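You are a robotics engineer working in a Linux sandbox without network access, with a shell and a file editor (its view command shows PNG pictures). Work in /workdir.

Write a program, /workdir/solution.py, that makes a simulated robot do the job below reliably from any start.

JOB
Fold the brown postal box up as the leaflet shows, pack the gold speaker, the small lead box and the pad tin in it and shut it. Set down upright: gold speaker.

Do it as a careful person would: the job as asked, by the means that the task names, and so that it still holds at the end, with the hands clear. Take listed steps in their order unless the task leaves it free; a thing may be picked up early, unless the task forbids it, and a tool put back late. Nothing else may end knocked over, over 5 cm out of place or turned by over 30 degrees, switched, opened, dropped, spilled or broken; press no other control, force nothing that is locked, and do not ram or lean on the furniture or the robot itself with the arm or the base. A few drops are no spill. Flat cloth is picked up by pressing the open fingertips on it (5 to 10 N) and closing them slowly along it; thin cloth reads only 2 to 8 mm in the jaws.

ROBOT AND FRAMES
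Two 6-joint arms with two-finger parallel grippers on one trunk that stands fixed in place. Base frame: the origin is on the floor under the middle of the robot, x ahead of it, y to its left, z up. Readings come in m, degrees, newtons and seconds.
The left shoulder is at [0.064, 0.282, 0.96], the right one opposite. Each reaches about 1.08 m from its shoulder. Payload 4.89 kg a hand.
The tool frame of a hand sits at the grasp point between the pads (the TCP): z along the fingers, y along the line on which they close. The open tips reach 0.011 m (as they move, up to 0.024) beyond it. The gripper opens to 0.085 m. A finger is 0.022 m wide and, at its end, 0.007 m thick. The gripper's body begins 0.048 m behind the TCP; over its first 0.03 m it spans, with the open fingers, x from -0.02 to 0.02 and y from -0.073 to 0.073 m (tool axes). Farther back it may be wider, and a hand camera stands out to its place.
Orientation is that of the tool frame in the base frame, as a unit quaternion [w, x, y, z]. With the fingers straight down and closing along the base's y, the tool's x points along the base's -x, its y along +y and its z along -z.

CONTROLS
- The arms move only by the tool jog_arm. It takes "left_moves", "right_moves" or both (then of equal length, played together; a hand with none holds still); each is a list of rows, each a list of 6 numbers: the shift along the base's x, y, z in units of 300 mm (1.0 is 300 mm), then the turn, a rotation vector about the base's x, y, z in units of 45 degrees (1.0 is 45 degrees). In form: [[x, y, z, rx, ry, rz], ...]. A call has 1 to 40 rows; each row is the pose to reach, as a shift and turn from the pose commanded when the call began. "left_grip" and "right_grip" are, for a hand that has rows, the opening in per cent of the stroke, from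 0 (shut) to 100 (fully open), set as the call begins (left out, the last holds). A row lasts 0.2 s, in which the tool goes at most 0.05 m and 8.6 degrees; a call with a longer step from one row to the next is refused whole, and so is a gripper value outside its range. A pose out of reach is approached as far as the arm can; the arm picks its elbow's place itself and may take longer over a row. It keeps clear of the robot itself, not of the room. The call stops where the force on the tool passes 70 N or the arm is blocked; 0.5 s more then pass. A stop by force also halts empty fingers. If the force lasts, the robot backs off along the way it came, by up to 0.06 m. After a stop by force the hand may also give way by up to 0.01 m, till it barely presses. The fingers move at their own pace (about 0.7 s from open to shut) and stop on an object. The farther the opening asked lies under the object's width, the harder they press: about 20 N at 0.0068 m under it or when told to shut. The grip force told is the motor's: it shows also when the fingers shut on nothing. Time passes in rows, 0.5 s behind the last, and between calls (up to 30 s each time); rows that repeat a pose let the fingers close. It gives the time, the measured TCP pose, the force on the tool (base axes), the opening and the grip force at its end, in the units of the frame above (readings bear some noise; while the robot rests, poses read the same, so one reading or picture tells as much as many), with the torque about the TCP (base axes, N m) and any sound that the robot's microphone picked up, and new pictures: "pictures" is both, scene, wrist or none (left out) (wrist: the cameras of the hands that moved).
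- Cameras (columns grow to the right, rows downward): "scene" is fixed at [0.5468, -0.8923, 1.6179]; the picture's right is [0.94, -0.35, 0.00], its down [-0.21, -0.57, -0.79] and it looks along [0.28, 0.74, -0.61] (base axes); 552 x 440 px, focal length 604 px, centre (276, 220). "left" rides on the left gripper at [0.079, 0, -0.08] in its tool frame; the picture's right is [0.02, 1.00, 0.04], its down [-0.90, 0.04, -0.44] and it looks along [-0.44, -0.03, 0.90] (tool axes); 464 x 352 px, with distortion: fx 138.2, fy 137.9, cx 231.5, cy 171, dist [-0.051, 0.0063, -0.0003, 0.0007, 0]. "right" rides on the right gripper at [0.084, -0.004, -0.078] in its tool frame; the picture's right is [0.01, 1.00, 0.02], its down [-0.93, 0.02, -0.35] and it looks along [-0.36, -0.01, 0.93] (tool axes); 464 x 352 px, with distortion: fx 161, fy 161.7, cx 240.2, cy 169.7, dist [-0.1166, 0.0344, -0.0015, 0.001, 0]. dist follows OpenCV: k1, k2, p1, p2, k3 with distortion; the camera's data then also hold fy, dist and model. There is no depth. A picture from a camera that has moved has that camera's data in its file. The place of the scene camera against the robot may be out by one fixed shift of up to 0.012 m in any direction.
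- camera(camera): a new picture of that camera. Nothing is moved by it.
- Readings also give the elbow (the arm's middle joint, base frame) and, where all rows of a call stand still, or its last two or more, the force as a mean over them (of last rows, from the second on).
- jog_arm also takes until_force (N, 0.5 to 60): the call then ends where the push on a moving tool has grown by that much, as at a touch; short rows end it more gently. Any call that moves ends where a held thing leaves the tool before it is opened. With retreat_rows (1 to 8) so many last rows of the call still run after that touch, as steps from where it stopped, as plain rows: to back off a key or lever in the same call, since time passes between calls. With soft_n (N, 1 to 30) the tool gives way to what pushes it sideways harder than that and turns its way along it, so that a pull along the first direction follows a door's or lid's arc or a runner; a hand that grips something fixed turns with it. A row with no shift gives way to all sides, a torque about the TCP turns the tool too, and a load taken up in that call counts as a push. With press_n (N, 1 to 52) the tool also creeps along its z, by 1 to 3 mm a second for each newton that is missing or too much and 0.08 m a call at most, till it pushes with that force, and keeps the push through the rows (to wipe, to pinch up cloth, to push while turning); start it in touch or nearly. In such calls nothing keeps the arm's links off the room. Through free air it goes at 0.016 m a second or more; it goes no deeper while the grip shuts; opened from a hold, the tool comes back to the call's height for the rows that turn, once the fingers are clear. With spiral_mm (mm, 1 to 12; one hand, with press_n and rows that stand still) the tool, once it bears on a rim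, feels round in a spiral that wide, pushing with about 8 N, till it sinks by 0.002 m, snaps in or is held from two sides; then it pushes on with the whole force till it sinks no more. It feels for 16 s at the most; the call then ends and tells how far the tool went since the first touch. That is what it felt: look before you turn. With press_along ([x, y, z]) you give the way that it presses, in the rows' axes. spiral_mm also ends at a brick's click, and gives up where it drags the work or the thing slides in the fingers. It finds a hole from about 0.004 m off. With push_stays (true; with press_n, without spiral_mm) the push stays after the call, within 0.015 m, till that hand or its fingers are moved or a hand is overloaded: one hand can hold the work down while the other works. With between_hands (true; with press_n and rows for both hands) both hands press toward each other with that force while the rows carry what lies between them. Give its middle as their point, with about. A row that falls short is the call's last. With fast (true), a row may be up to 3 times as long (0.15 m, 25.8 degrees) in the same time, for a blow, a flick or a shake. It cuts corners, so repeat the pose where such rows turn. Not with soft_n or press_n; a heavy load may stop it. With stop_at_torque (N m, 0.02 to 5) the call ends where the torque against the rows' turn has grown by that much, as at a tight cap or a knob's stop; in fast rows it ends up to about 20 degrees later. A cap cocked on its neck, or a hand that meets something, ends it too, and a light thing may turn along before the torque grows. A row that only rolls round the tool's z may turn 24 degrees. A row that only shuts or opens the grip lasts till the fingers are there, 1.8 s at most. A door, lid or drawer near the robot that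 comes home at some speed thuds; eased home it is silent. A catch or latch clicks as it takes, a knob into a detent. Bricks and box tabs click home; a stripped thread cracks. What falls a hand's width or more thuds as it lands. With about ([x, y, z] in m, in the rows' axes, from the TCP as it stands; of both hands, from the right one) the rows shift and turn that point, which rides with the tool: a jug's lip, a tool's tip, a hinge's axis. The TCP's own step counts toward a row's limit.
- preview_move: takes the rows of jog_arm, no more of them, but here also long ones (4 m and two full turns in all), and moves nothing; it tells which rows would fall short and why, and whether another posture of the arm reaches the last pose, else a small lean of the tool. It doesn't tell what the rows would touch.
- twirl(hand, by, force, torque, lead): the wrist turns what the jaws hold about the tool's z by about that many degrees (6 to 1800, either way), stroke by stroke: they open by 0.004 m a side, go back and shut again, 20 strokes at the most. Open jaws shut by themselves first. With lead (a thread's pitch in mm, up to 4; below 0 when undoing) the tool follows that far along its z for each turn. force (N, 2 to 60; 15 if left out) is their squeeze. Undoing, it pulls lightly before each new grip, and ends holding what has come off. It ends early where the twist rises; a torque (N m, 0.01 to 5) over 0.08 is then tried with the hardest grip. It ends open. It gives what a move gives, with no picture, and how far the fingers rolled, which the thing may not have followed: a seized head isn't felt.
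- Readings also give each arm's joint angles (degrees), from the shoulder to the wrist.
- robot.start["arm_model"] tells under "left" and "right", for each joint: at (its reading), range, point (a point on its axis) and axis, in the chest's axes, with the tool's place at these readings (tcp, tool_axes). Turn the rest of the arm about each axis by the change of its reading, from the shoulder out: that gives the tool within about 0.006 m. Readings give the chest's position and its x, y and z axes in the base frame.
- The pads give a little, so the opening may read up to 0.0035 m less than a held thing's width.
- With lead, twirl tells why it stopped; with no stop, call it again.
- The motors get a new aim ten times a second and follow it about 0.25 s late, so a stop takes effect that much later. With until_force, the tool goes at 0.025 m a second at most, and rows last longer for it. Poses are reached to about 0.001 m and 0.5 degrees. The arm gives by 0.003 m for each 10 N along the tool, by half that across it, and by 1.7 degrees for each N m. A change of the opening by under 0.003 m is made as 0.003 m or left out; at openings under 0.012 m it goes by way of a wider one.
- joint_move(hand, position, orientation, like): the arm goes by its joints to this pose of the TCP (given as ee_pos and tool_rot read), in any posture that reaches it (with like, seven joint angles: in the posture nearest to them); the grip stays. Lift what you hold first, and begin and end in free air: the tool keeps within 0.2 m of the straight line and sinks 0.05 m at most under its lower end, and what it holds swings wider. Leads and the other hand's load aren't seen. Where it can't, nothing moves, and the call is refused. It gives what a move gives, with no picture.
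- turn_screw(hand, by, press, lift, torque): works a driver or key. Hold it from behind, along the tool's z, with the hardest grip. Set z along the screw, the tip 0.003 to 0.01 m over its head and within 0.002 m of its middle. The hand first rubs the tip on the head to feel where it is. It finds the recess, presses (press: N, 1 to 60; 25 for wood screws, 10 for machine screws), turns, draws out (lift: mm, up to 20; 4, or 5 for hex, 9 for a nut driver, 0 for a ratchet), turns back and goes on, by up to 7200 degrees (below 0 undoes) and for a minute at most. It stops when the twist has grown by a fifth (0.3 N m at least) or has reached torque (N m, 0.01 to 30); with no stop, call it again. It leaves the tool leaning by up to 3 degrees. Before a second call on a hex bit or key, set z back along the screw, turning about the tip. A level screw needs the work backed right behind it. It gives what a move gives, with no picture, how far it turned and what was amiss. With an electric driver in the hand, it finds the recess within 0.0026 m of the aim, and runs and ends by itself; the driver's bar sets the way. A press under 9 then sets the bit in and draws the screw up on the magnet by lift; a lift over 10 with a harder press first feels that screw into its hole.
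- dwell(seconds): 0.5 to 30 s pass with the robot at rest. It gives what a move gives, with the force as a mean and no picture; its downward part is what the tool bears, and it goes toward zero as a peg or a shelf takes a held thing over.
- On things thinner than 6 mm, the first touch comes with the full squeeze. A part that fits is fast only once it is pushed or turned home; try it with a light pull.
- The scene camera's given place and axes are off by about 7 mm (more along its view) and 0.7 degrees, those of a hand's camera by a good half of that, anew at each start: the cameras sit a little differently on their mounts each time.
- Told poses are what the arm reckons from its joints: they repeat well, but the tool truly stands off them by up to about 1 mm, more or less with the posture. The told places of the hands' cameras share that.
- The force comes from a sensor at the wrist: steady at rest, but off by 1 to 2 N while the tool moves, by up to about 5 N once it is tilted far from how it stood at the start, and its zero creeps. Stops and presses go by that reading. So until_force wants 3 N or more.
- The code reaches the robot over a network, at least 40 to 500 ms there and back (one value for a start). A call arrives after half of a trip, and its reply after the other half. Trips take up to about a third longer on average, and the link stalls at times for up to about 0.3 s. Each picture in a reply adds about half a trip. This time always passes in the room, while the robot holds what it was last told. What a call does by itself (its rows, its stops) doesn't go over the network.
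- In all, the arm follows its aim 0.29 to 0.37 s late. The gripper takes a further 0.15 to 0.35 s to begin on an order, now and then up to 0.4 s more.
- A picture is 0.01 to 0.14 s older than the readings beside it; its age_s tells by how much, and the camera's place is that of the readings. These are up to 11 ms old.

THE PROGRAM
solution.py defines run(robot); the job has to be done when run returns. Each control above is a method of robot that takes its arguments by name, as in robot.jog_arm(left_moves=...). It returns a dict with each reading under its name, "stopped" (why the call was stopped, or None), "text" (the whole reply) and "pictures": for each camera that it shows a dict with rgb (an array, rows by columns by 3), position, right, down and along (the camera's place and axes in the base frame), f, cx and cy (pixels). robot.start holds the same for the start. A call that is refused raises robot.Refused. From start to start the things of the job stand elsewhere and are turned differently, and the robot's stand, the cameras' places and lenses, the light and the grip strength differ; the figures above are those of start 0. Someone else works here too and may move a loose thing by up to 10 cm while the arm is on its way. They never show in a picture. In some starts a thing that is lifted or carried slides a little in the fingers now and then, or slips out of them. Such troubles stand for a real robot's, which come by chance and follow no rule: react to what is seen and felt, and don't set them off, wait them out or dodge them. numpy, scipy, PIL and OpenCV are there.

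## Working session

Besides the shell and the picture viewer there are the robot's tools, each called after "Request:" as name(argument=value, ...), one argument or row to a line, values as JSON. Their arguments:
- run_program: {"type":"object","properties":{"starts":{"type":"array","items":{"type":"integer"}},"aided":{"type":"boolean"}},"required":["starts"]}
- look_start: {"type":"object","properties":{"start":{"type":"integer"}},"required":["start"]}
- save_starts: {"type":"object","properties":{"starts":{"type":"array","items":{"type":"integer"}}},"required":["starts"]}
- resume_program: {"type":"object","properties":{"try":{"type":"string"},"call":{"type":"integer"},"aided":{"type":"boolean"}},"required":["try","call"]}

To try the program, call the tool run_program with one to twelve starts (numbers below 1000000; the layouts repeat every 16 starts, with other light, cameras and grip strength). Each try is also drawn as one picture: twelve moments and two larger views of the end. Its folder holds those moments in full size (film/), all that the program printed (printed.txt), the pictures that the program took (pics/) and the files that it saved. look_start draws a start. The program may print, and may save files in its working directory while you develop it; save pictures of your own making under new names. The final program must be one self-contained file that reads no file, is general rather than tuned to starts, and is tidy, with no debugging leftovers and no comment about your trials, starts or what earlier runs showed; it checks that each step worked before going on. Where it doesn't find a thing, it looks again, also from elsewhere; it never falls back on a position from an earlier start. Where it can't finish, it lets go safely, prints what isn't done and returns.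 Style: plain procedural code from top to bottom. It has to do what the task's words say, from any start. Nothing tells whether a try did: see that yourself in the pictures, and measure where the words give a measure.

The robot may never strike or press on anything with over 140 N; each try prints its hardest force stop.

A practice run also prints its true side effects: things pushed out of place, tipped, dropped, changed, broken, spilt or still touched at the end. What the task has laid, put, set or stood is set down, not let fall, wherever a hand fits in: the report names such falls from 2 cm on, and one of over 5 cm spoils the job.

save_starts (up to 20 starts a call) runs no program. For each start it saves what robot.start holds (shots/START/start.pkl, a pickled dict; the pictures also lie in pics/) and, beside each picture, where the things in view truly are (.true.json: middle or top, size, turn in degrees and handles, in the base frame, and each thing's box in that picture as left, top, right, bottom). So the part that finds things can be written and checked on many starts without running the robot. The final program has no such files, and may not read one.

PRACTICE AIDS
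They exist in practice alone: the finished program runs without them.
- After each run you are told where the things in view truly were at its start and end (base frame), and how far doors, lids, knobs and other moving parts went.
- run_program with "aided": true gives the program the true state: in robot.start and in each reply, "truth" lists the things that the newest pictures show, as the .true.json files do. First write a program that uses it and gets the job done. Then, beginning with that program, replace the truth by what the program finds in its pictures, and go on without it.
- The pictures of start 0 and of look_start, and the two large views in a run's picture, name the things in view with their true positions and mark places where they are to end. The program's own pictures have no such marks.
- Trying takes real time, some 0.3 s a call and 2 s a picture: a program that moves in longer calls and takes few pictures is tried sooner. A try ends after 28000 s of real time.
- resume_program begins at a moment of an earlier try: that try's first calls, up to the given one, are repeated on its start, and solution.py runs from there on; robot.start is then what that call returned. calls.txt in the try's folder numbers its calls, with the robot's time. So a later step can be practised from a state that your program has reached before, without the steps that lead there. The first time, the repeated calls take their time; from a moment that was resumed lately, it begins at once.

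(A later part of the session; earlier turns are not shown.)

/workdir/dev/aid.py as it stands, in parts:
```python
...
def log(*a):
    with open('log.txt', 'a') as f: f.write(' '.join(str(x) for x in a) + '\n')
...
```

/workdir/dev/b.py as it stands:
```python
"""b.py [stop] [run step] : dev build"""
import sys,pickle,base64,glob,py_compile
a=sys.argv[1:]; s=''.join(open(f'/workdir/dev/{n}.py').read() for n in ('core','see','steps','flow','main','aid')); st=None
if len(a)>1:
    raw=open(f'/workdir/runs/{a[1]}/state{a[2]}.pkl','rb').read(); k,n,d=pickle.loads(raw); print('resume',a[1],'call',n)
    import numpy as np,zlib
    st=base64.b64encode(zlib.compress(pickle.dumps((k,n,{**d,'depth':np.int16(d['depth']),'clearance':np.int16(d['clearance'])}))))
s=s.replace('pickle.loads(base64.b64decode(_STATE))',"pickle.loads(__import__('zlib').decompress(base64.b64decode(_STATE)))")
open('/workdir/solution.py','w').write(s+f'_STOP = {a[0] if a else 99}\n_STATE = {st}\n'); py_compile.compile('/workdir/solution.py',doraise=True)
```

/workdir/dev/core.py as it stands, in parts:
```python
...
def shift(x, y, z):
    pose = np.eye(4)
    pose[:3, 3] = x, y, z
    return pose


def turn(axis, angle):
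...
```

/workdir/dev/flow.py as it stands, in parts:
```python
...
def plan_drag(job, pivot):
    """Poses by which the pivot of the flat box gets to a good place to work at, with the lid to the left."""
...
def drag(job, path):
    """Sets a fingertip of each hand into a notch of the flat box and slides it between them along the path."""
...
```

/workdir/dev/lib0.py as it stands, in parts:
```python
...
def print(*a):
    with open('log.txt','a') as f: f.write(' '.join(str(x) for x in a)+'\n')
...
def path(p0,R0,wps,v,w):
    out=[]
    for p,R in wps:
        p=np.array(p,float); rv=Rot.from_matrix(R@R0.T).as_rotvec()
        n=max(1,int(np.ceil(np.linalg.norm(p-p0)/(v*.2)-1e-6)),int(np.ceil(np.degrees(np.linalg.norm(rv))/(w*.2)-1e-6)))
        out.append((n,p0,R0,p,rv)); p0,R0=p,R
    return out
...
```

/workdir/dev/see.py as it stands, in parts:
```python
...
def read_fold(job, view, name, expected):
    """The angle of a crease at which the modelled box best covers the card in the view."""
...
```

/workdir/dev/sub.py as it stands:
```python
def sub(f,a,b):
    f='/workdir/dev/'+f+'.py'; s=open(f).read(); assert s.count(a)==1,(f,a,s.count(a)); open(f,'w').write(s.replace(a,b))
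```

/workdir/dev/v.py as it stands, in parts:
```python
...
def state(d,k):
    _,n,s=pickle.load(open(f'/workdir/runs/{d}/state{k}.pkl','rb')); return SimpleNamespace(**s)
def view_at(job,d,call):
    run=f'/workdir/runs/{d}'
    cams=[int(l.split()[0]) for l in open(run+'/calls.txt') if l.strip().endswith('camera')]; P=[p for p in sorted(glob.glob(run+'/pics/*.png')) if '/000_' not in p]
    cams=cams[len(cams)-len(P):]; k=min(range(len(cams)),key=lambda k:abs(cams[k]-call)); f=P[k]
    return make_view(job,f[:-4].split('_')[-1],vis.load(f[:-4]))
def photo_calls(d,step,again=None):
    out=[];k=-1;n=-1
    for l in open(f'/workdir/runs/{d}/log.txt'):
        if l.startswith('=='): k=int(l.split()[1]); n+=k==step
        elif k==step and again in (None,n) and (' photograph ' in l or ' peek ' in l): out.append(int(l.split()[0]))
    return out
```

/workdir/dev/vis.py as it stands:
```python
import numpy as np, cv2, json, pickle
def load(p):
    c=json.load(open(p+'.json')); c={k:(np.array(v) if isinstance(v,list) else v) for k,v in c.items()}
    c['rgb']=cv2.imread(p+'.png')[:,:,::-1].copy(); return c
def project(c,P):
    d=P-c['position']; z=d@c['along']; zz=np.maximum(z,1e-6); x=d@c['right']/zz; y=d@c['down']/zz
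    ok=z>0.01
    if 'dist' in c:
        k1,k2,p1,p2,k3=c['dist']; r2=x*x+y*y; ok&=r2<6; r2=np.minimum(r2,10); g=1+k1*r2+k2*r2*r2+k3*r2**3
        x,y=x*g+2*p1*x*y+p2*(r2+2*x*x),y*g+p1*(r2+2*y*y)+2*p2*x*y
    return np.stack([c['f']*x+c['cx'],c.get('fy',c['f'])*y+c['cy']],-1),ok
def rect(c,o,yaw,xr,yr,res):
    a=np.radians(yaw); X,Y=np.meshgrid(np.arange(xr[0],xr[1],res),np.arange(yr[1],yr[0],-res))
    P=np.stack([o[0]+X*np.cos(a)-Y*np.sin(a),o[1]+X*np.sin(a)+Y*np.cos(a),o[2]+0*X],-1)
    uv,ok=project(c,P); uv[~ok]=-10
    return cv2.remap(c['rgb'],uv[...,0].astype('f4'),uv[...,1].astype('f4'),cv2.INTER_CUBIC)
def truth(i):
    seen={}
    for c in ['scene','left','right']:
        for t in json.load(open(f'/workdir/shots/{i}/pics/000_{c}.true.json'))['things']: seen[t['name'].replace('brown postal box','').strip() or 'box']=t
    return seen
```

```bash
cd /workdir && python3 - <<'E'
import sys; sys.path.insert(0,'dev')
from sub import sub
sub('see','''        found[name] = found[parent][0] @ shift(x, y, 0) @ turn("z", outward) @ turn("y", -job.folds.get(name, 0)), np.array(outline)
''','''        angle = max(job.folds.get(name, 0), -0.4 * job.folds.get(parent, 0))
        found[name] = found[parent][0] @ shift(x, y, 0) @ turn("z", outward) @ turn("y", -angle), np.array(outline)
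''')
E
python3 dev/b.py; for s in 37 45 47 44 32 40 41 33 34 46 42 35; do sed -n '/^== 4/,$p' runs/041_start$s/log.txt | grep -m2 -oE "(box|fit_box [0-9]+) \[[^]]*\]" | tr '\n' ' '; echo; done
cat > tmp/c.py <<'E'
import sys; sys.path.insert(0,'dev')
import v
from v import *
for s in 37,45,47,44,32,40,41,33,34,46,42,35:
    d=f'041_start{s}'; job=state(d,2); c=photo_calls(d,2); out=[]
    for side,k in (-1,c[1]),(1,c[-1]):
        job.folds["ear", side, 1] = job.folds["ear", side, -1] = -30
        if side<0:
            j=state(d,2); j.folds={("side",-1):84,**{("ear",a,b):-30 for a in (1,-1) for b in (1,-1)}}; out.append('flat:%d'%read_fold(j,view_at(j,d,k),("side",1),81))
        out.append(read_fold(job,view_at(job,d,k),("side",side),81))
    job=state(d,1); path=plan_drag(job, job.box @ shift(0, 55, 0)); out.append((path[-1]@shift(0,-55,0))[:2,3])
    def fake(job,paths,*a,**k):
        for h,P in paths.items(): out.append((h[0],np.degrees(np.arcsin(P[0][2,:2])).round()))
        raise StopIteration
    v.move_hands=fake
    try: drag(job,path)
    except StopIteration: pass
    print(s,*out)
E
python3 tmp/c.py
```

```text
box [-4,3,0,1.9] fit_box 226 [1,0,0,0.4] 
box [-4,1,-0,1.1] fit_box 247 [1,-1,-0,-0.3] 
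box [-4,0,-1,0.9] fit_box 216 [-1,-1,-1,-0.0] 
box [-2,2,0,0.8] fit_box 196 [1,1,0,-0.1] 
box [-2,2,-0,1.1] fit_box 173 [-0,0,-0,-0.1] 
box [-2,3,-1,1.3] fit_box 173 [-0,-2,-1,0.1] 
box [-3,1,0,0.7] fit_box 201 [2,-2,0,-0.4] 
box [-3,2,-1,1.0] fit_box 229 [-0,1,-1,-0.4] 
box [-3,2,-1,1.1] fit_box 211 [-0,-1,-1,0.3] 
box [-2,2,-1,1.2] fit_box 265 [-0,-1,-1,0.2] 
box [-4,3,-0,0.6] fit_box 203 [-0,-2,-0,-0.1] 
box [-2,2,-0,1.1] fit_box 253 [-0,-0,-0,0.2] 
37 flat:0 90 90 [520. 305.] ('l', array([0., 0.])) ('r', array([0., 0.]))
45 flat:0 90 90 [550. 175.] ('l', array([0., 0.])) ('r', array([0., 0.]))
47 flat:0 90 85 [540. 345.] ('l', array([0., 0.])) ('r', array([0., 0.]))
44 flat:0 90 85 [535. 335.] ('l', array([0., 0.])) ('r', array([0., 0.]))
32 flat:0 85 85 [735. 245.] ('l', array([0., 0.])) ('r', array([  0., -20.]))
40 flat:0 85 90 [640. 160.] ('l', array([0., 0.])) ('r', array([0., 0.]))
41 flat:70 90 90 [725. 145.] ('l', array([0., 0.])) ('r', array([0., 0.]))
33 flat:0 90 90 [550. 160.] ('l', array([0., 0.])) ('r', array([0., 0.]))
34 flat:0 90 85 [565. 195.] ('l', array([0., 0.])) ('r', array([0., 0.]))
46 flat:0 90 85 [535. 225.] ('l', array([0., 0.])) ('r', array([0., 0.]))
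42 flat:0 85 90 [535. 255.] ('l', array([0., 0.])) ('r', array([0., 0.]))
35 flat:0 90 90 [560. 175.] ('l', array([0., 0.])) ('r', array([0., 0.]))
```

Request:
run_program(
  starts=[48,60,58,50,57,53],
)

```text
start 48: the program ran to its end; ended at 931 s after 494 calls; force stops 0; side effects: none; picture: runs/043_start48/film.png
truly, at the start (base frame, m): brown postal box middle [0.802, 0.245, 0.74], turned -25.0 degrees; gold speaker middle [0.851, -0.245, 0.768], turned 43.0 degrees; brown postal box inside top [0.803, 0.247, 0.741], turned -25.0 degrees; small lead box middle [0.845, -0.144, 0.758], turned -14.0 degrees; pad tin middle [0.846, -0.035, 0.755], turned 138.0 degrees; order tray middle [0.852, -0.139, 0.745], turned 177.0 degrees; brown postal box left back ear middle [0.727, 0.38, 0.74], turned to 0.0 degrees (shut 90.0, open 0.0); brown postal box left side middle [0.689, 0.298, 0.74], turned to -0.0 degrees (shut 90.0, open 0.0); brown postal box left lid wing middle [0.779, 0.462, 0.74], turned to 0.0 degrees (shut 90.0, open 0.0); brown postal box left front ear middle [0.651, 0.217, 0.74], turned to -0.0 degrees (shut 90.0, open 0.0); brown postal box back wall middle [0.842, 0.331, 0.74], turned to -0.0 degrees (shut 90.0, open 0.0); brown postal box lid middle [0.88, 0.412, 0.74], turned to -0.0 degrees (shut 90.0, open 0.0); brown postal box front wall middle [0.762, 0.16, 0.74], turned to -0.0 degrees (shut 90.0, open 0.0); brown postal box wall top middle [0.748, 0.129, 0.74], turned to 0.0 degrees (shut 90.0, open 0.0); brown postal box inner wall middle [0.734, 0.099, 0.74], turned to 0.0 degrees (shut 90.0, open 0.0); brown postal box lid flap middle [0.915, 0.488, 0.74], turned to -0.0 degrees (shut 90.0,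 open 0.0)
truly, at the end (base frame, m): brown postal box middle [0.747, 0.088, 0.74], turned 1.0 degrees; gold speaker middle [0.802, 0.079, 0.767], turned 32.0 degrees; brown postal box inside top [0.747, 0.089, 0.741], turned 1.0 degrees; small lead box middle [0.691, 0.078, 0.756], turned -80.0 degrees; pad tin middle [0.747, 0.112, 0.754], turned 119.0 degrees; brown postal box wall top middle [0.749, 0.027, 0.801], turned to 81.6 degrees (shut 90.0, open 0.0); brown postal box lid middle [0.745, 0.187, 0.832], turned to 69.4 degrees (shut 90.0, open 0.0); brown postal box lid flap middle [0.746, 0.15, 0.902], turned to 43.8 degrees (shut 90.0, open 0.0); brown postal box right lid wing middle [0.831, 0.167, 0.83], turned to 100.7 degrees (shut 90.0, open 0.0); brown postal box front wall middle [0.749, 0.023, 0.77], turned to 89.6 degrees (shut 90.0, open 0.0); brown postal box inner wall middle [0.749, 0.031, 0.772], turned to 97.6 degrees (shut 90.0, open 0.0); brown postal box left lid wing middle [0.659, 0.163, 0.829], turned to 99.7 degrees (shut 90.0, open 0.0); brown postal box right side middle [0.841, 0.09, 0.77], turned to 91.1 degrees (shut 90.0, open 0.0); brown postal box back wall middle [0.745, 0.177, 0.757], turned to 34.9 degrees (shut 90.0, open 0.0); brown postal box right back ear middle [0.81, 0.151, 0.77], turned to 87.5 degrees (shut 90.0, open 0.0); brown postal box left side middle [0.653, 0.085, 0.77], turned to 91.2 degrees (shut 90.0, open 0.0)
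truly, parts that move: brown postal box left back ear turns from 90 (shut) to 0 (open) degrees: 0 at the start, -68.1 to 153 on the way, 144.4 at the end; brown postal box left side turns from 90 (shut) to 0 (open) degrees: -0 at the start, -0 to 158.1 on the way, 91.2 at the end; brown postal box left lid wing turns from 90 (shut) to 0 (open) degrees: 0 at the start, 0 to 172 on the way, 99.7 at the end; brown postal box left front ear turns from 90 (shut) to 0 (open) degrees: -0 at the start, -68.4 to 154.3 on the way, 89.6 at the end; brown postal box back wall turns from 90 (shut) to 0 (open) degrees: -0 at the start, -1.1 to 66.5 on the way, 34.9 at the end; brown postal box lid turns from 90 (shut) to 0 (open) degrees: -0 at the start, -0.2 to 112.9 on the way, 69.4 at the end; brown postal box front wall turns from 90 (shut) to 0 (open) degrees: -0 at the start, -1.3 to 90.5 on the way, 89.6 at the end; brown postal box wall top turns from 90 (shut) to 0 (open) degrees: 0 at the start, -0.2 to 92 on the way, 81.6 at the end
Not done: shut the lid

start 60: the program ran to its end; ended at 710 s after 355 calls; force stops 0; side effects: none; picture: runs/043_start60/film.png
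truly, at the start (base frame, m): brown postal box middle [0.417, 0.247, 0.732], turned -96.0 degrees; gold speaker middle [0.583, -0.041, 0.76], turned -23.0 degrees; brown postal box inside top [0.419, 0.247, 0.733], turned -96.0 degrees; small lead box middle [0.484, -0.028, 0.75], turned -69.0 degrees; pad tin middle [0.433, -0.064, 0.747], turned -59.0 degrees; brown postal box left lid wing middle [0.61, 0.337, 0.732], turned to 0.0 degrees (shut 90.0, open 0.0); brown postal box left back ear middle [0.518, 0.359, 0.732], turned to 0.0 degrees (shut 90.0, open 0.0); brown postal box lid middle [0.595, 0.228, 0.732], turned to -0.0 degrees (shut 90.0, open 0.0); brown postal box back wall middle [0.509, 0.237, 0.732], turned to -0.0 degrees (shut 90.0, open 0.0); order tray middle [0.499, -0.04, 0.737], turned -71.0 degrees; brown postal box lid flap middle [0.677, 0.219, 0.732], turned to -0.0 degrees (shut 90.0, open 0.0); brown postal box left side middle [0.43, 0.369, 0.732], turned to -0.0 degrees (shut 90.0, open 0.0); brown postal box right lid wing middle [0.586, 0.118, 0.732], turned to 0.0 degrees (shut 90.0, open 0.0); brown postal box right back ear middle [0.492, 0.116, 0.732], turned to 0.0 degrees (shut 90.0, open 0.0); postal box leaflet middle [0.898, 0.344, 0.863], turned -101.0 degrees; brown postal box left front ear middle [0.343, 0.378, 0.732], turned to -0.0 degrees (shut 90.0, open 0.0)
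truly, at the end (base frame, m): brown postal box wall top middle [0.536, 0.24, 0.791], turned to 87.3 degrees (shut 90.0, open 0.0); brown postal box front wall middle [0.536, 0.237, 0.762], turned to 89.5 degrees (shut 90.0, open 0.0); brown postal box inner wall middle [0.537, 0.244, 0.762], turned to 92.0 degrees (shut 90.0, open 0.0); brown postal box lid flap middle [0.537, 0.249, 0.761], turned to 85.2 degrees (shut 90.0, open 0.0); brown postal box lid middle [0.538, 0.307, 0.788], turned to 94.6 degrees (shut 90.0, open 0.0); brown postal box right side middle [0.631, 0.297, 0.762], turned to 89.8 degrees (shut 90.0, open 0.0); brown postal box back wall middle [0.54, 0.363, 0.762], turned to 88.0 degrees (shut 90.0, open 0.0); brown postal box left lid wing middle [0.452, 0.307, 0.767], turned to 95.2 degrees (shut 90.0, open 0.0); brown postal box left side middle [0.445, 0.302, 0.762], turned to 89.8 degrees (shut 90.0, open 0.0); order tray middle [0.499, -0.041, 0.737], turned -71.0 degrees; postal box leaflet middle [0.898, 0.344, 0.863], turned -101.0 degrees
truly, parts that move: brown postal box left lid wing turns from 90 (shut) to 0 (open) degrees: 0 at the start, 0 to 172 on the way, 95.2 at the end; brown postal box left back ear turns from 90 (shut) to 0 (open) degrees: 0 at the start, -71 to 152.9 on the way, 89.5 at the end; brown postal box lid turns from 90 (shut) to 0 (open) degrees: -0 at the start, -0.3 to 94.6 on the way, 94.6 at the end; brown postal box back wall turns from 90 (shut) to 0 (open) degrees: -0 at the start, -1 to 90.5 on the way, 88 at the end; brown postal box lid flap turns from 90 (shut) to 0 (open) degrees: -0 at the start, -18.6 to 103.9 on the way, 85.2 at the end; brown postal box left side turns from 90 (shut) to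 0 (open) degrees: -0 at the start, -0 to 159 on the way, 89.8 at the end; brown postal box right lid wing turns from 90 (shut) to 0 (open) degrees: 0 at the start, 0 to 172 on the way, 95.2 at the end; brown postal box right back ear turns from 90 (shut) to 0 (open) degrees: 0 at the start, -69 to 153 on the way, 89.5 at the end

start 58: the program ran to its end; ended at 748 s after 329 calls; force stops 0; side effects: none; picture: runs/043_start58/film.png
truly, at the start (base frame, m): brown postal box middle [0.64, 0.178, 0.743], turned -110.0 degrees; gold speaker middle [0.588, -0.179, 0.77], turned 41.0 degrees; brown postal box inside top [0.642, 0.177, 0.745], turned -110.0 degrees; small lead box middle [0.59, -0.11, 0.761], turned 18.0 degrees; pad tin middle [0.623, -0.049, 0.757], turned -42.0 degrees; brown postal box front wall middle [0.547, 0.212, 0.743], turned to -0.0 degrees (shut 90.0, open 0.0); brown postal box wall top middle [0.516, 0.223, 0.743], turned to -0.0 degrees (shut 90.0, open 0.0); brown postal box inner wall middle [0.486, 0.234, 0.743], turned to 0.0 degrees (shut 90.0, open 0.0); brown postal box left front ear middle [0.594, 0.33, 0.743], turned to -0.0 degrees (shut 90.0, open 0.0); brown postal box left side middle [0.684, 0.297, 0.743], turned to -0.0 degrees (shut 90.0, open 0.0); brown postal box right front ear middle [0.506, 0.091, 0.743], turned to -0.0 degrees (shut 90.0, open 0.0); brown postal box right side middle [0.596, 0.058, 0.743], turned to -0.0 degrees (shut 90.0, open 0.0); brown postal box back wall middle [0.733, 0.143, 0.743], turned to -0.0 degrees (shut 90.0, open 0.0); brown postal box left back ear middle [0.774, 0.264, 0.743], turned to 0.0 degrees (shut 90.0, open 0.0); brown postal box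 right back ear middle [0.686, 0.025, 0.743], turned to 0.0 degrees (shut 90.0, open 0.0); order tray middle [0.608, -0.12, 0.748], turned 152.0 degrees
truly, at the end (base frame, m): brown postal box wall top middle [0.54, 0.188, 0.803], turned to 86.0 degrees (shut 90.0, open 0.0); brown postal box front wall middle [0.54, 0.184, 0.773], turned to 89.5 degrees (shut 90.0, open 0.0); brown postal box inner wall middle [0.54, 0.191, 0.774], turned to 93.2 degrees (shut 90.0, open 0.0); brown postal box lid flap middle [0.54, 0.196, 0.773], turned to 85.8 degrees (shut 90.0, open 0.0); brown postal box lid middle [0.542, 0.261, 0.8], turned to 94.0 degrees (shut 90.0, open 0.0); brown postal box back wall middle [0.543, 0.324, 0.773], turned to 88.0 degrees (shut 90.0, open 0.0); brown postal box right side middle [0.639, 0.251, 0.773], turned to 89.6 degrees (shut 90.0, open 0.0); brown postal box left lid wing middle [0.45, 0.261, 0.779], turned to 95.7 degrees (shut 90.0, open 0.0); brown postal box left side middle [0.443, 0.256, 0.773], turned to 89.6 degrees (shut 90.0, open 0.0); order tray middle [0.608, -0.12, 0.748], turned 152.0 degrees
truly, parts that move: brown postal box front wall turns from 90 (shut) to 0 (open) degrees: -0 at the start, -0.4 to 90.5 on the way, 89.5 at the end; brown postal box wall top turns from 90 (shut) to 0 (open) degrees: -0 at the start, -0.2 to 94.4 on the way, 86 at the end; brown postal box inner wall turns from 90 (shut) to 0 (open) degrees: 0 at the start, 0 to 121.1 on the way, 93.2 at the end; brown postal box left front ear turns from 90 (shut) to 0 (open) degrees: -0 at the start, -70.7 to 152.3 on the way, 89.6 at the end; brown postal box left side turns from 90 (shut) to 0 (open) degrees: -0 at the start, -0 to 158.7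 on the way, 89.6 at the end; brown postal box right front ear turns from 90 (shut) to 0 (open) degrees: -0 at the start, -68.6 to 151.6 on the way, 89.6 at the end; brown postal box right side turns from 90 (shut) to 0 (open) degrees: -0 at the start, -0 to 158.1 on the way, 89.6 at the end; brown postal box back wall turns from 90 (shut) to 0 (open) degrees: -0 at the start, -0.4 to 90.5 on the way, 88 at the end

start 50: the program ran to its end; ended at 768 s after 325 calls; force stops 0; side effects: none; picture: runs/043_start50/film.png
truly, at the start (base frame, m): brown postal box middle [0.532, 0.164, 0.743], turned -98.0 degrees; gold speaker middle [0.593, -0.158, 0.771], turned 11.0 degrees; brown postal box inside top [0.534, 0.164, 0.744], turned -98.0 degrees; small lead box middle [0.516, -0.132, 0.76], turned -90.0 degrees; pad tin middle [0.421, -0.122, 0.756], turned 178.0 degrees; spray bottle middle [0.591, -0.387, 0.876], turned 109.0 degrees; brown postal box left back ear middle [0.637, 0.285, 0.743], turned to 0.0 degrees (shut 90.0, open 0.0); brown postal box left lid wing middle [0.725, 0.26, 0.743], turned to 0.0 degrees (shut 90.0, open 0.0); order tray middle [0.502, -0.145, 0.747], turned -91.0 degrees; brown postal box left side middle [0.552, 0.298, 0.743], turned to -0.0 degrees (shut 90.0, open 0.0); brown postal box left front ear middle [0.465, 0.311, 0.743], turned to -0.0 degrees (shut 90.0, open 0.0); brown postal box back wall middle [0.621, 0.151, 0.743], turned to -0.0 degrees (shut 90.0, open 0.0); brown postal box lid middle [0.705, 0.139, 0.743], turned to -0.0 degrees (shut 90.0, open 0.0); brown postal box right back ear middle [0.598, 0.018, 0.743], turned to 0.0 degrees (shut 90.0, open 0.0); postal box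 leaflet middle [0.94, 0.191, 0.874], turned -88.0 degrees; brown postal box right lid wing middle [0.69, 0.017, 0.743], turned to 0.0 degrees (shut 90.0, open 0.0)
truly, at the end (base frame, m): brown postal box wall top middle [0.567, 0.141, 0.802], turned to 90.3 degrees (shut 90.0, open 0.0); brown postal box front wall middle [0.567, 0.138, 0.773], turned to 89.5 degrees (shut 90.0, open 0.0); brown postal box inner wall middle [0.567, 0.145, 0.773], turned to 89.0 degrees (shut 90.0, open 0.0); brown postal box lid flap middle [0.568, 0.15, 0.772], turned to 85.5 degrees (shut 90.0, open 0.0); brown postal box lid middle [0.569, 0.205, 0.8], turned to 94.4 degrees (shut 90.0, open 0.0); brown postal box right side middle [0.675, 0.194, 0.772], turned to 89.7 degrees (shut 90.0, open 0.0); brown postal box back wall middle [0.571, 0.259, 0.772], turned to 88.0 degrees (shut 90.0, open 0.0); brown postal box left lid wing middle [0.471, 0.206, 0.778], turned to 96.2 degrees (shut 90.0, open 0.0); brown postal box left side middle [0.464, 0.202, 0.772], turned to 89.7 degrees (shut 90.0, open 0.0); order tray middle [0.502, -0.145, 0.747], turned -91.0 degrees; postal box leaflet middle [0.94, 0.191, 0.874], turned -88.0 degrees
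truly, parts that move: brown postal box left back ear turns from 90 (shut) to 0 (open) degrees: 0 at the start, -71.9 to 153 on the way, 89.5 at the end; brown postal box left lid wing turns from 90 (shut) to 0 (open) degrees: 0 at the start, 0 to 172 on the way, 96.2 at the end; brown postal box left side turns from 90 (shut) to 0 (open) degrees: -0 at the start, -0 to 159.3 on the way, 89.7 at the end; brown postal box left front ear turns from 90 (shut) to 0 (open) degrees: -0 at the start, -71.9 to 154.1 on the way, 89.6 at the end; brown postal box back wall turns from 90 (shut) to 0 (open) degrees: -0 at the start, -0.6 to 90.5 on the way, 88 at the end; brown postal box lid turns from 90 (shut) to 0 (open) degrees: -0 at the start, -0.1 to 94.4 on the way, 94.4 at the end; brown postal box right back ear turns from 90 (shut) to 0 (open) degrees: 0 at the start, -68.3 to 153.2 on the way, 89.5 at the end; brown postal box right lid wing turns from 90 (shut) to 0 (open) degrees: 0 at the start, 0 to 172 on the way, 96.3 at the end

start 57: the program ran to its end; ended at 835 s after 427 calls; force stops 0; side effects: none; picture: runs/043_start57/film.png
truly, at the start (base frame, m): brown postal box middle [0.786, 0.165, 0.739], turned -10.0 degrees; gold speaker middle [0.879, -0.179, 0.767], turned -98.0 degrees; brown postal box inside top [0.786, 0.166, 0.741], turned -10.0 degrees; small lead box middle [0.933, -0.116, 0.757], turned -118.0 degrees; pad tin middle [0.983, -0.053, 0.753], turned 111.0 degrees; brown postal box left side middle [0.66, 0.186, 0.739], turned to -0.0 degrees (shut 90.0, open 0.0); brown postal box left front ear middle [0.645, 0.095, 0.739], turned to -0.0 degrees (shut 90.0, open 0.0); brown postal box left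 back ear middle [0.676, 0.276, 0.739], turned to 0.0 degrees (shut 90.0, open 0.0); spray bottle middle [0.828, -0.432, 0.873], turned -143.0 degrees; brown postal box front wall middle [0.77, 0.071, 0.739], turned to -0.0 degrees (shut 90.0, open 0.0); brown postal box left lid wing middle [0.704, 0.369, 0.739], turned to 0.0 degrees (shut 90.0, open 0.0); brown postal box wall top middle [0.765, 0.039, 0.739], turned to 0.0 degrees (shut 90.0, open 0.0); brown postal box back wall middle [0.802, 0.258, 0.739], turned to -0.0 degrees (shut 90.0, open 0.0); brown postal box inner wall middle [0.759, 0.007, 0.739], turned to 0.0 degrees (shut 90.0, open 0.0); brown postal box lid middle [0.817, 0.347, 0.739], turned to -0.0 degrees (shut 90.0, open 0.0); order tray middle [0.939, -0.14, 0.744], turned 142.0 degrees
truly, at the end (base frame, m): brown postal box middle [0.728, 0.119, 0.739], turned 2.0 degrees; gold speaker middle [0.784, 0.116, 0.767], turned -108.0 degrees; brown postal box inside top [0.728, 0.121, 0.741], turned 2.0 degrees; small lead box middle [0.672, 0.104, 0.756], turned 14.0 degrees; pad tin middle [0.728, 0.144, 0.752], turned 63.0 degrees; brown postal box wall top middle [0.73, 0.057, 0.798], turned to 81.4 degrees (shut 90.0, open 0.0); brown postal box lid middle [0.726, 0.217, 0.832], turned to 68.8 degrees (shut 90.0, open 0.0); brown postal box lid flap middle [0.727, 0.18, 0.901], turned to 51.0 degrees (shut 90.0, open 0.0); brown postal box right lid wing middle [0.816, 0.199, 0.83], turned to 101.1 degrees (shut 90.0, open 0.0); brown postal box front wall middle [0.73, 0.053, 0.769], turned to 89.6 degrees (shut 90.0, open 0.0); brown postal box inner wall middle [0.73, 0.061, 0.77], turned to 97.8 degrees (shut 90.0, open 0.0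); brown postal box left lid wing middle [0.636, 0.194, 0.83], turned to 99.6 degrees (shut 90.0, open 0.0); brown postal box right side middle [0.826, 0.122, 0.769], turned to 91.2 degrees (shut 90.0, open 0.0); brown postal box back wall middle [0.726, 0.209, 0.756], turned to 35.6 degrees (shut 90.0, open 0.0); brown postal box right back ear middle [0.795, 0.184, 0.768], turned to 87.6 degrees (shut 90.0, open 0.0); brown postal box left side middle [0.631, 0.116, 0.769], turned to 91.3 degrees (shut 90.0, open 0.0)
truly, parts that move: brown postal box left side turns from 90 (shut) to 0 (open) degrees: -0 at the start, -0 to 158.1 on the way, 91.3 at the end; brown postal box left front ear turns from 90 (shut) to 0 (open) degrees: -0 at the start, -68.9 to 152.1 on the way, 89.6 at the end; brown postal box left back ear turns from 90 (shut) to 0 (open) degrees: 0 at the start, -68.5 to 157 on the way, 157 at the end; brown postal box front wall turns from 90 (shut) to 0 (open) degrees: -0 at the start, -1.2 to 90.7 on the way, 89.6 at the end; brown postal box left lid wing turns from 90 (shut) to 0 (open) degrees: 0 at the start, 0 to 172 on the way, 99.6 at the end; brown postal box wall top turns from 90 (shut) to 0 (open) degrees: 0 at the start, -0.1 to 91.9 on the way, 81.4 at the end; brown postal box back wall turns from 90 (shut) to 0 (open) degrees: -0 at the start, -0.9 to 66.9 on the way, 35.6 at the end; brown postal box inner wall turns from 90 (shut) to 0 (open) degrees: 0 at the start, 0 to 122.1 on the way, 97.8 at the end
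Not done: shut the lid

start 53: the program ran to its end; ended at 995 s after 453 calls; force stops 2, the hardest at 109 N; side effects: none; picture: runs/043_start53/film.png
truly, at the start (base frame, m): brown postal box middle [0.449, 0.295, 0.733], turned -7.0 degrees; gold speaker middle [0.37, -0.054, 0.76], turned 20.0 degrees; brown postal box inside top [0.449, 0.296, 0.734], turned -7.0 degrees; small lead box middle [0.472, -0.065, 0.75], turned 177.0 degrees; pad tin middle [0.534, -0.055, 0.748], turned -69.0 degrees; spray bottle middle [0.886, -0.078, 0.866], turned -83.0 degrees; order tray middle [0.463, -0.051, 0.737], turned 84.0 degrees; brown postal box right lid wing middle [0.589, 0.473, 0.733], turned to 0.0 degrees (shut 90.0, open 0.0); brown postal box lid flap middle [0.482, 0.571, 0.733], turned to -0.0 degrees (shut 90.0, open 0.0); brown postal box lid middle [0.472, 0.484, 0.733], turned to -0.0 degrees (shut 90.0, open 0.0); brown postal box right back ear middle [0.59, 0.37, 0.733], turned to 0.0 degrees (shut 90.0, open 0.0); brown postal box back wall middle [0.461, 0.392, 0.733], turned to -0.0 degrees (shut 90.0, open 0.0); brown postal box left lid wing middle [0.355, 0.501, 0.733], turned to 0.0 degrees (shut 90.0, open 0.0); postal box leaflet middle [0.835, 0.329, 0.864], turned -89.0 degrees; brown postal box right side middle [0.579, 0.279, 0.733], turned to -0.0 degrees (shut 90.0, open 0.0); brown postal box right front ear middle [0.568, 0.187, 0.733], turned to -0.0 degrees (shut 90.0, open 0.0)
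truly, at the end (base frame, m): brown postal box wall top middle [0.51, 0.241, 0.797], turned to 82.2 degrees (shut 90.0, open 0.0); brown postal box front wall middle [0.509, 0.237, 0.765], turned to 89.6 degrees (shut 90.0, open 0.0); brown postal box inner wall middle [0.51, 0.244, 0.766], turned to 97.1 degrees (shut 90.0, open 0.0); brown postal box lid flap middle [0.51, 0.249, 0.766], turned to 86.2 degrees (shut 90.0, open 0.0); brown postal box lid middle [0.512, 0.31, 0.795], turned to 93.7 degrees (shut 90.0, open 0.0); brown postal box left front ear middle [0.44, 0.243, 0.765], turned to 89.6 degrees (shut 90.0, open 0.0); brown postal box back wall middle [0.515, 0.37, 0.765], turned to 88.1 degrees (shut 90.0, open 0.0); brown postal box right side middle [0.612, 0.299, 0.765], turned to 89.6 degrees (shut 90.0, open 0.0); brown postal box left lid wing middle [0.42, 0.311, 0.771], turned to 95.5 degrees (shut 90.0, open 0.0); brown postal box left side middle [0.413, 0.307, 0.765], turned to 89.6 degrees (shut 90.0, open 0.0); order tray middle [0.463, -0.052, 0.737], turned 84.0 degrees; postal box leaflet middle [0.835, 0.329, 0.864], turned -89.0 degrees
truly, parts that move: brown postal box right lid wing turns from 90 (shut) to 0 (open) degrees: 0 at the start, 0 to 172 on the way, 95.3 at the end; brown postal box lid flap turns from 90 (shut) to 0 (open) degrees: -0 at the start, -24.6 to 106.9 on the way, 86.2 at the end; brown postal box lid turns from 90 (shut) to 0 (open) degrees: -0 at the start, -0.2 to 93.7 on the way, 93.7 at the end; brown postal box right back ear turns from 90 (shut) to 0 (open) degrees: 0 at the start, -71.8 to 154.4 on the way, 89.5 at the end; brown postal box back wall turns from 90 (shut) to 0 (open) degrees: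 -0 at the start, -1.8 to 90.4 on the way, 88.1 at the end; brown postal box left lid wing turns from 90 (shut) to 0 (open) degrees: 0 at the start, 0 to 172 on the way, 95.5 at the end; brown postal box right side turns from 90 (shut) to 0 (open) degrees: -0 at the start, -0 to 159.4 on the way, 89.6 at the end; brown postal box right front ear turns from 90 (shut) to 0 (open) degrees: -0 at the start, -72 to 155.8 on the way, 89.6 at the end
A move was cut short: stopped in row 3 (left hand): the force on the tool passed its limit at 73 N (the readings are from after the stop); the commanded pose is now the measured one
A move was cut short: stopped in row 3 (left hand): the force on the tool passed its limit at 109 N (the readings are from after the stop); the commanded pose is now the measured one
```

```bash
cd /workdir; cat > dev/o.sh <<'E'
for d in /workdir/runs/$1_start*; do echo -n "${d##*start}: "; grep -E "^# locate|^== |stopped in.*limit|blocked|short by|thud|crack" $d/log.txt | sed -E 's/# locate /d/; s/== ([0-9]+) .* call ([0-9]+) ?(A?).*/[\1\3@\2]/; s/^([0-9]+) ([a-z_]+) .*limit at ([0-9]+) N.*/STOP\3(\2@\1)/; s/^([0-9]+) ([a-z_]+) .*short by ([0-9.]+) m.*/SHORT\3(\2@\1)/; s/^([0-9]+) ([a-z_]+) .*(thud|crack|blocked).*/\3(\2@\1)/' | tr '\n' ' '; echo; done
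E
bash dev/o.sh 043; python3 dev/l.py 043_start53 4 4 | cut -c1-600
```

```text
48: [0@0] d5 [1@22] d0 d28 d0 d23 d0 d20 d0 d17 d0 d16 d0 d9 d0 [1A@112] [2@112] d1 [3@146] d1 [4@189] d4 [5@242] [6@264] d2 [7@314] d1 [8@328] d1 [9@348] d3 [10@370] d2 [11@390] d2 d2 [11A@416] d4 d12 [11A@442] d2 d11 [11A@468] d3 d10 
50: [0@0] d4 [1@21] d0 d4 d1 d8 [2@47] d1 [3@80] d3 [4@123] d7 [5@166] [6@187] d2 [7@228] d1 [8@242] d0 [9@262] d0 [10@284] d0 [11@304] d1 
53: [0@0] d4 [1@21] d1 d48 d1 d24 d1 STOP73(press@53) d1 [1A@58] d1 STOP109(press@63) d1 [1A@68] d1 d16 [2@81] d1 [3@125] d2 [4@168] d5 d2 [4A@207] d2 d2 [4A@245] d2 [5@294] [6@315] d0 [7@357] d2 [8@371] d1 [9@391] d2 [10@412] d2 [11@432] d2 
57: [0@0] d7 [1@22] d1 d71 d1 d6 [2@48] d0 [3@81] d1 [4@126] d2 [5@175] [6@197] d2 [7@247] d2 [8@261] d1 [9@281] d1 [10@303] d1 [11@324] d3 d2 [11A@350] d4 d11 [11A@375] d4 d10 [11A@401] d4 d10 
58: [0@0] d2 [1@20] d0 d7 d0 d6 [2@46] d0 [3@79] d3 [4@124] d4 [5@165] [6@185] d3 [7@234] d0 [8@248] d1 [9@268] d1 [10@290] d1 [11@309] d2 
60: [0@0] d3 [1@21] d0 d42 d0 d58 d1 d2 [2@60] d0 [3@92] d2 [4@137] d3 [5@181] [6@204] d1 [7@245] d0 [8@259] d0 [9@279] d0 [10@300] d1 [10A@314] d0 [11@334] d2 

##### 043_start53
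== 4 roll and lock the front wall call 168
171 hold_down 379.7 L
172 press 381.6 L [-4,-5,32] e[0,1,10]
173 hold_down 382.7 L [-1,-1,31] e[2,3,10] #F 193 [] 79,81,88,79,82,87 #S 0.76 #d5
178 press 396.0 R [-2,1,3] e[-1,0,2]
179 lift_edge 397.2 R
180 press 398.9 R [0,-2,3] e[0,0,2]; R [0,-3,4] e[0,-1,2]; R [-1,-3,4] e[0,0,2]; R [0,-2,4] e[0,-1,2]; R [0,-4,5] e[0,-1,2]; R [0,-2,4] e[0,-1,2]; R [0,-4,5] e[0,-1,2]
187 lift_edge 411.4 R; R; R [0,-2,2]; R; R
192 roll_front 425.4 R o0.0; R; R o58.0; R; R o46.1; R o39.1; R o33.1; R o26.1; R o18.0; R o0.0
203 let_go 449.4 L [-1,-1,2] R
204 stand_back 451.3 L R; L o85.3 R o85.3 #F 448 [] 75,72,88,80,79,86 #S 0.95 #d2
== 4 roll and lock the front wall call 207 AGAIN
209 hold_down 462.5 L
210 press 464.5 L [-4,-4,34] e[0,1,10]
211 hold_down 465.6 L [3,-2,32] e[2,2,10] #F 198 [] 78,80,88,77,79,87 #S 0.76 #d2
215 press 476.1 R [-2,0,4] e[-1,-1,2]
216 lift_edge 477.5 R
217 press 479.2 R [1,-1,2]; R [0,-3,5] e[-1,-2,2]; R [0,-5,5] e[-1,-2,2]; R [0,-3,5] e[0,-2,2]; R [0,-4,5] e[0,-1,2]; R [0,-4,5] e[-1,-2,2]; R [-1,-4,5] e[-1,-2,2]; R [-1,-4,6] e[-1,-2,2]
225 lift_edge 493.2 R; R; R [0,-2,1]; R; R
230 roll_front 507.0 R o0.0; R; R [-2,1,0] o58.0; R; R o46.7; R o40.0; R o32.8; R o26.1; R o18.0; R o0.0
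241 let_go 532.4 L R
242 stand_back 534.2 L R [0,0,-2]; L o85.3 R [0,1,-2] o84.7 #F 457 [] 76,76,88,80,80,86 #S 0.95 #d2
== 4 roll and lock the front wall call 245 AGAIN
247 hold_down 545.5 L
248 press 547.3 L [-5,-4,34] e[0,1,10]
249 hold_down 548.4 L [1,1,32] e[2,3,10] #F 213 [] 78,81,88,78,79,86 #S 0.77 #d2
253 press 559.0 R [0,0,3] e[-1,0,2]
254 lift_edge 560.3 R
255 press 562.0 R [1,-2,-1]; R [2,-9,-1] e[0,-3,0]
257 lift_edge 567.0 R [0,-8,4] e[0,-2,3]; R; R; R; R
262 roll_front 580.6 R o0.0; R; R o57.7; R [-1,2,6] e[0,1,3]; R [0,0,4] e[0,0,2] o47.6g2; R [-3,-1,8] e[0,0,3] o40.0g9; R [0,0,9] e[0,0,5] o33.1g2; R [-3,-2,17] e[0,0,8] o27.3g5; R [0,0,3] e[1,1,9] o33.1g1; R [2,4,8] e[1,2,5] o24.1g20; R [0,0,7] e[1,1,4] o11.9g9; R [-1,1,2] e[1,0,5] o27.5g2; R [-1,-1,2]
275 roll_front 610.8 R o9.3g25 LEFT; L [-1,4,35] e[2,3,10]; R [-2,-1,0] o9.3g24
281 seat_tabs 622.5 R o9.3g26
282 press 624.4 L [-3,-1,30] e[0,1,9]; L [-4,-1,58] e[-1,1,17]
284 seat_tabs 628.4 R o14.5; L [-6,0,62] e[0,1,19]; L; R o9.3g24
289 press 636.9 L [-4,-2,29] e[0,1,8]; L [-6,0,55] e[0,1,17]
291 seat_tabs 640.7 R o14.5 heard: click, click; L [-6,1,62] e[0,1,18]; L
```

```bash
cd /workdir; for s in 48 57 58; do python3 dev/l.py 043_start$s 5 5 | cut -c1-400 | tail -n +7; done; python3 dev/p.py 3 1 43_48:258 264 43_57:191 197 43_58:179 185
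```

```text
249 press 474.5 L [-1,3,2]; L [-1,6,1] e[-1,2,0]; L [-1,8,1] e[-1,3,0]
252 lift_edge 480.4 L [-1,7,3] e[0,2,2]; L
254 raise_back 483.6 L [0,-2,-2] o40.6; L [0,0,-2]; L [1,-4,-1] o3.1g21
257 press 489.3 L [2,-9,-2] e[0,-2,-1]
258 raise_back 494.4 L [1,1,-4]; L [1,-4,-4]; L [0,-1,-2] o85.0; L #R back 35
182 press 373.5 L [0,3,0]; L [0,4,0] e[-1,2,0]; L [0,6,0] e[0,2,0]
185 lift_edge 379.4 L [-2,7,4] e[0,2,3]; L
187 raise_back 382.6 L [0,-2,-1] o40.0; L [0,-2,0]; L [0,-4,1] o3.2g27
190 press 388.2 L [0,-9,0] e[0,-3,0]
191 raise_back 393.3 L [3,2,-4]; L [1,-4,-2]; L o85.1; L #R back 35
172 press 405.2 L [-1,6,2] e[-1,3,1]
173 lift_edge 408.7 L [-1,6,3] e[-1,2,1]; L
175 raise_back 412.1 L o40.0; L; L [0,-4,0] o2.9g18
178 press 418.6 L [0,-8,0] e[-1,-3,-1]
179 raise_back 423.9 L [-2,1,-4]; L [0,-4,-2]; L o84.8; L #R back 35
```

View /workdir/tmp/a.png

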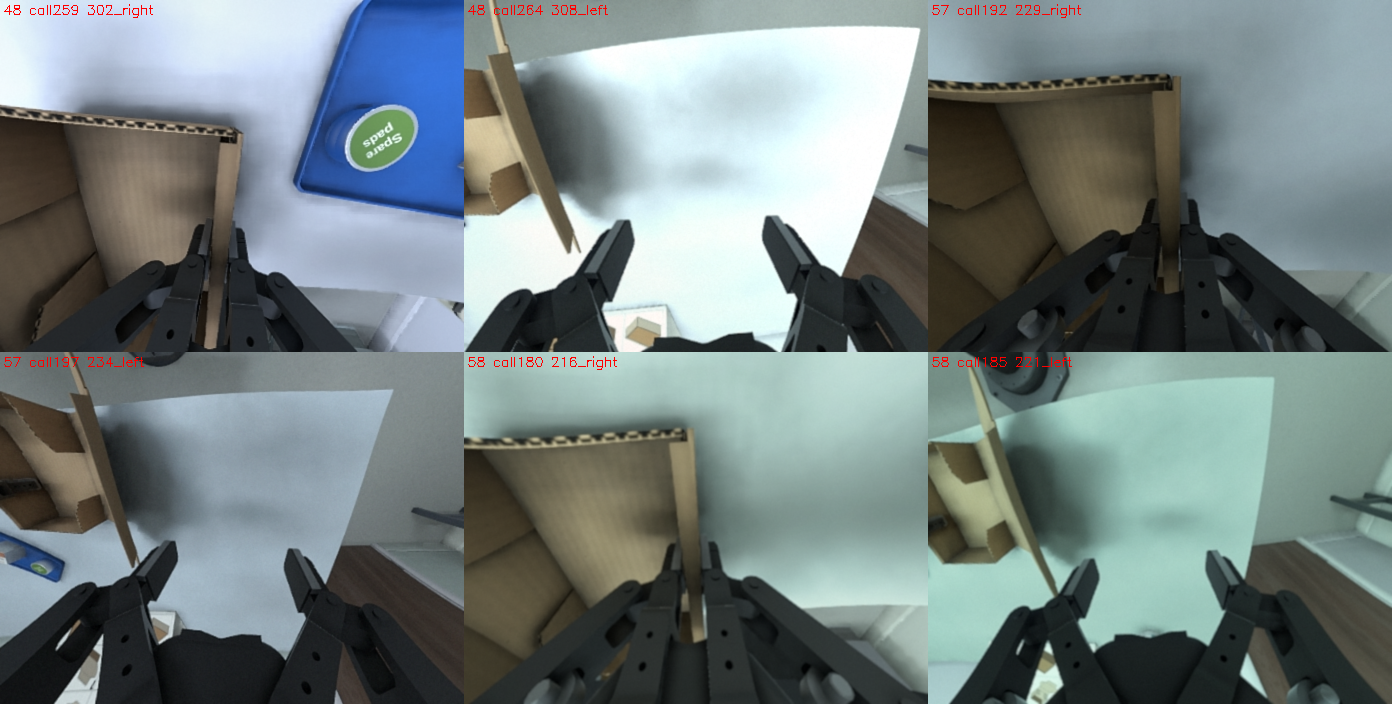

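```bash
cd /workdir; for s in 48 57 58; do python3 dev/l.py 043_start$s 11 11 h | cut -c1-400 | head -8; done; cat > tmp/c.py <<'E'
import sys; sys.path.insert(0,'dev')
from v import *
for s in 48,57,58: print([photo_calls(f'043_start{s}',k,0) for k in (7,9,10,11)])
E
python3 tmp/c.py; python3 dev/p.py 4 .8 43_57:260 323 329 337 340 342 43_58:314 322
```

```text
##### 043_start48
== 11 shut the lid call 390
392 press 750.4 R [-4,-2,8] e[-1,0,4]; R [-4,-2,15] e[-1,0,8] #F 191 [] 80,84,92,74,84,89,87,73,90,51,22,19,95,97 #S 0.75 #d2
398 shut_lid 763.2 L [0,1,4] r [-4,-1,15]; l [-1,0,3] R [0,0,-2]; l [-1,0,3] R; L R [-3,-1,15] e[-1,1,9]; R; L [-4,8,19] e[0,2,9]; L
408 stand_back 781.9 L [0,0,-2] R [1,0,-2]; L o85.0 R o84.6 #R lid 10
412 let_go 787.5 L o85.0 R o84.6
413 stand_back 788.4 L R; L o85.0 R o84.6 #F 119 [] 80,85,91,87,84,92,88,73,90,44,34,65,100,102 #S 0.54 #d2

##### 043_start57
== 11 shut the lid call 324
327 press 659.1 R [-4,-1,15] e[1,0,6] #F 206 [] 89,84,92,71,84,89,87,92,90,51,22,20,96,98 #S 0.76 #d3
332 shut_lid 670.5 L [0,1,4] e[0,0,3] r [-3,-1,15]; l [0,0,3] R; l [0,0,3] R; L R [-4,-1,20] e[1,1,9]; l [-1,0,3] R e[0,0,-2]; L [-5,7,19] e[0,2,10]; L
342 stand_back 689.1 L R; L o85.1 R e[0,0,-2] o84.9 #R lid 50
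346 let_go 694.6 L o85.1 R e[1,0,-2] o84.9
347 stand_back 695.5 L R e[1,0,-2]; L o85.1 R o84.9 #F 134 [] 89,86,92,84,86,91,89,92,90,49,35,64,100,101 #S 0.53 #d2

##### 043_start58
== 11 shut the lid call 309
311 press 709.7 R [1,-1,14] e[0,0,6] #F 242 [] 77,85,92,79,84,91,89,76,90,52,27,11,108,100 #S 0.75 #d2
316 shut_lid 722.4 L [0,6,3] e[-1,2,1] r [1,-3,15]; R; R [1,-5,1] e[0,-2,0]; L [0,2,2] R [0,-4,2]; R; L [1,-1,4]; L [0,-2,-1]
326 stand_back 743.4 L R; L o84.8 R o85.2 #R lid 90 #R back 100
[[327, 328], [351, 353, 361, 362, 370], [373, 375, 381, 382, 390], [395, 396, 401, 404, 406, 410, 411, 415, 416]]
[[260, 261], [284, 286, 294, 295, 303], [307, 309, 315, 316, 324], [329, 330, 335, 338, 340, 344, 345, 349, 350]]
[[247, 248], [271, 273, 281, 282, 290], [293, 295, 301, 302, 309], [313, 314, 319, 322, 324, 328, 329]]
```

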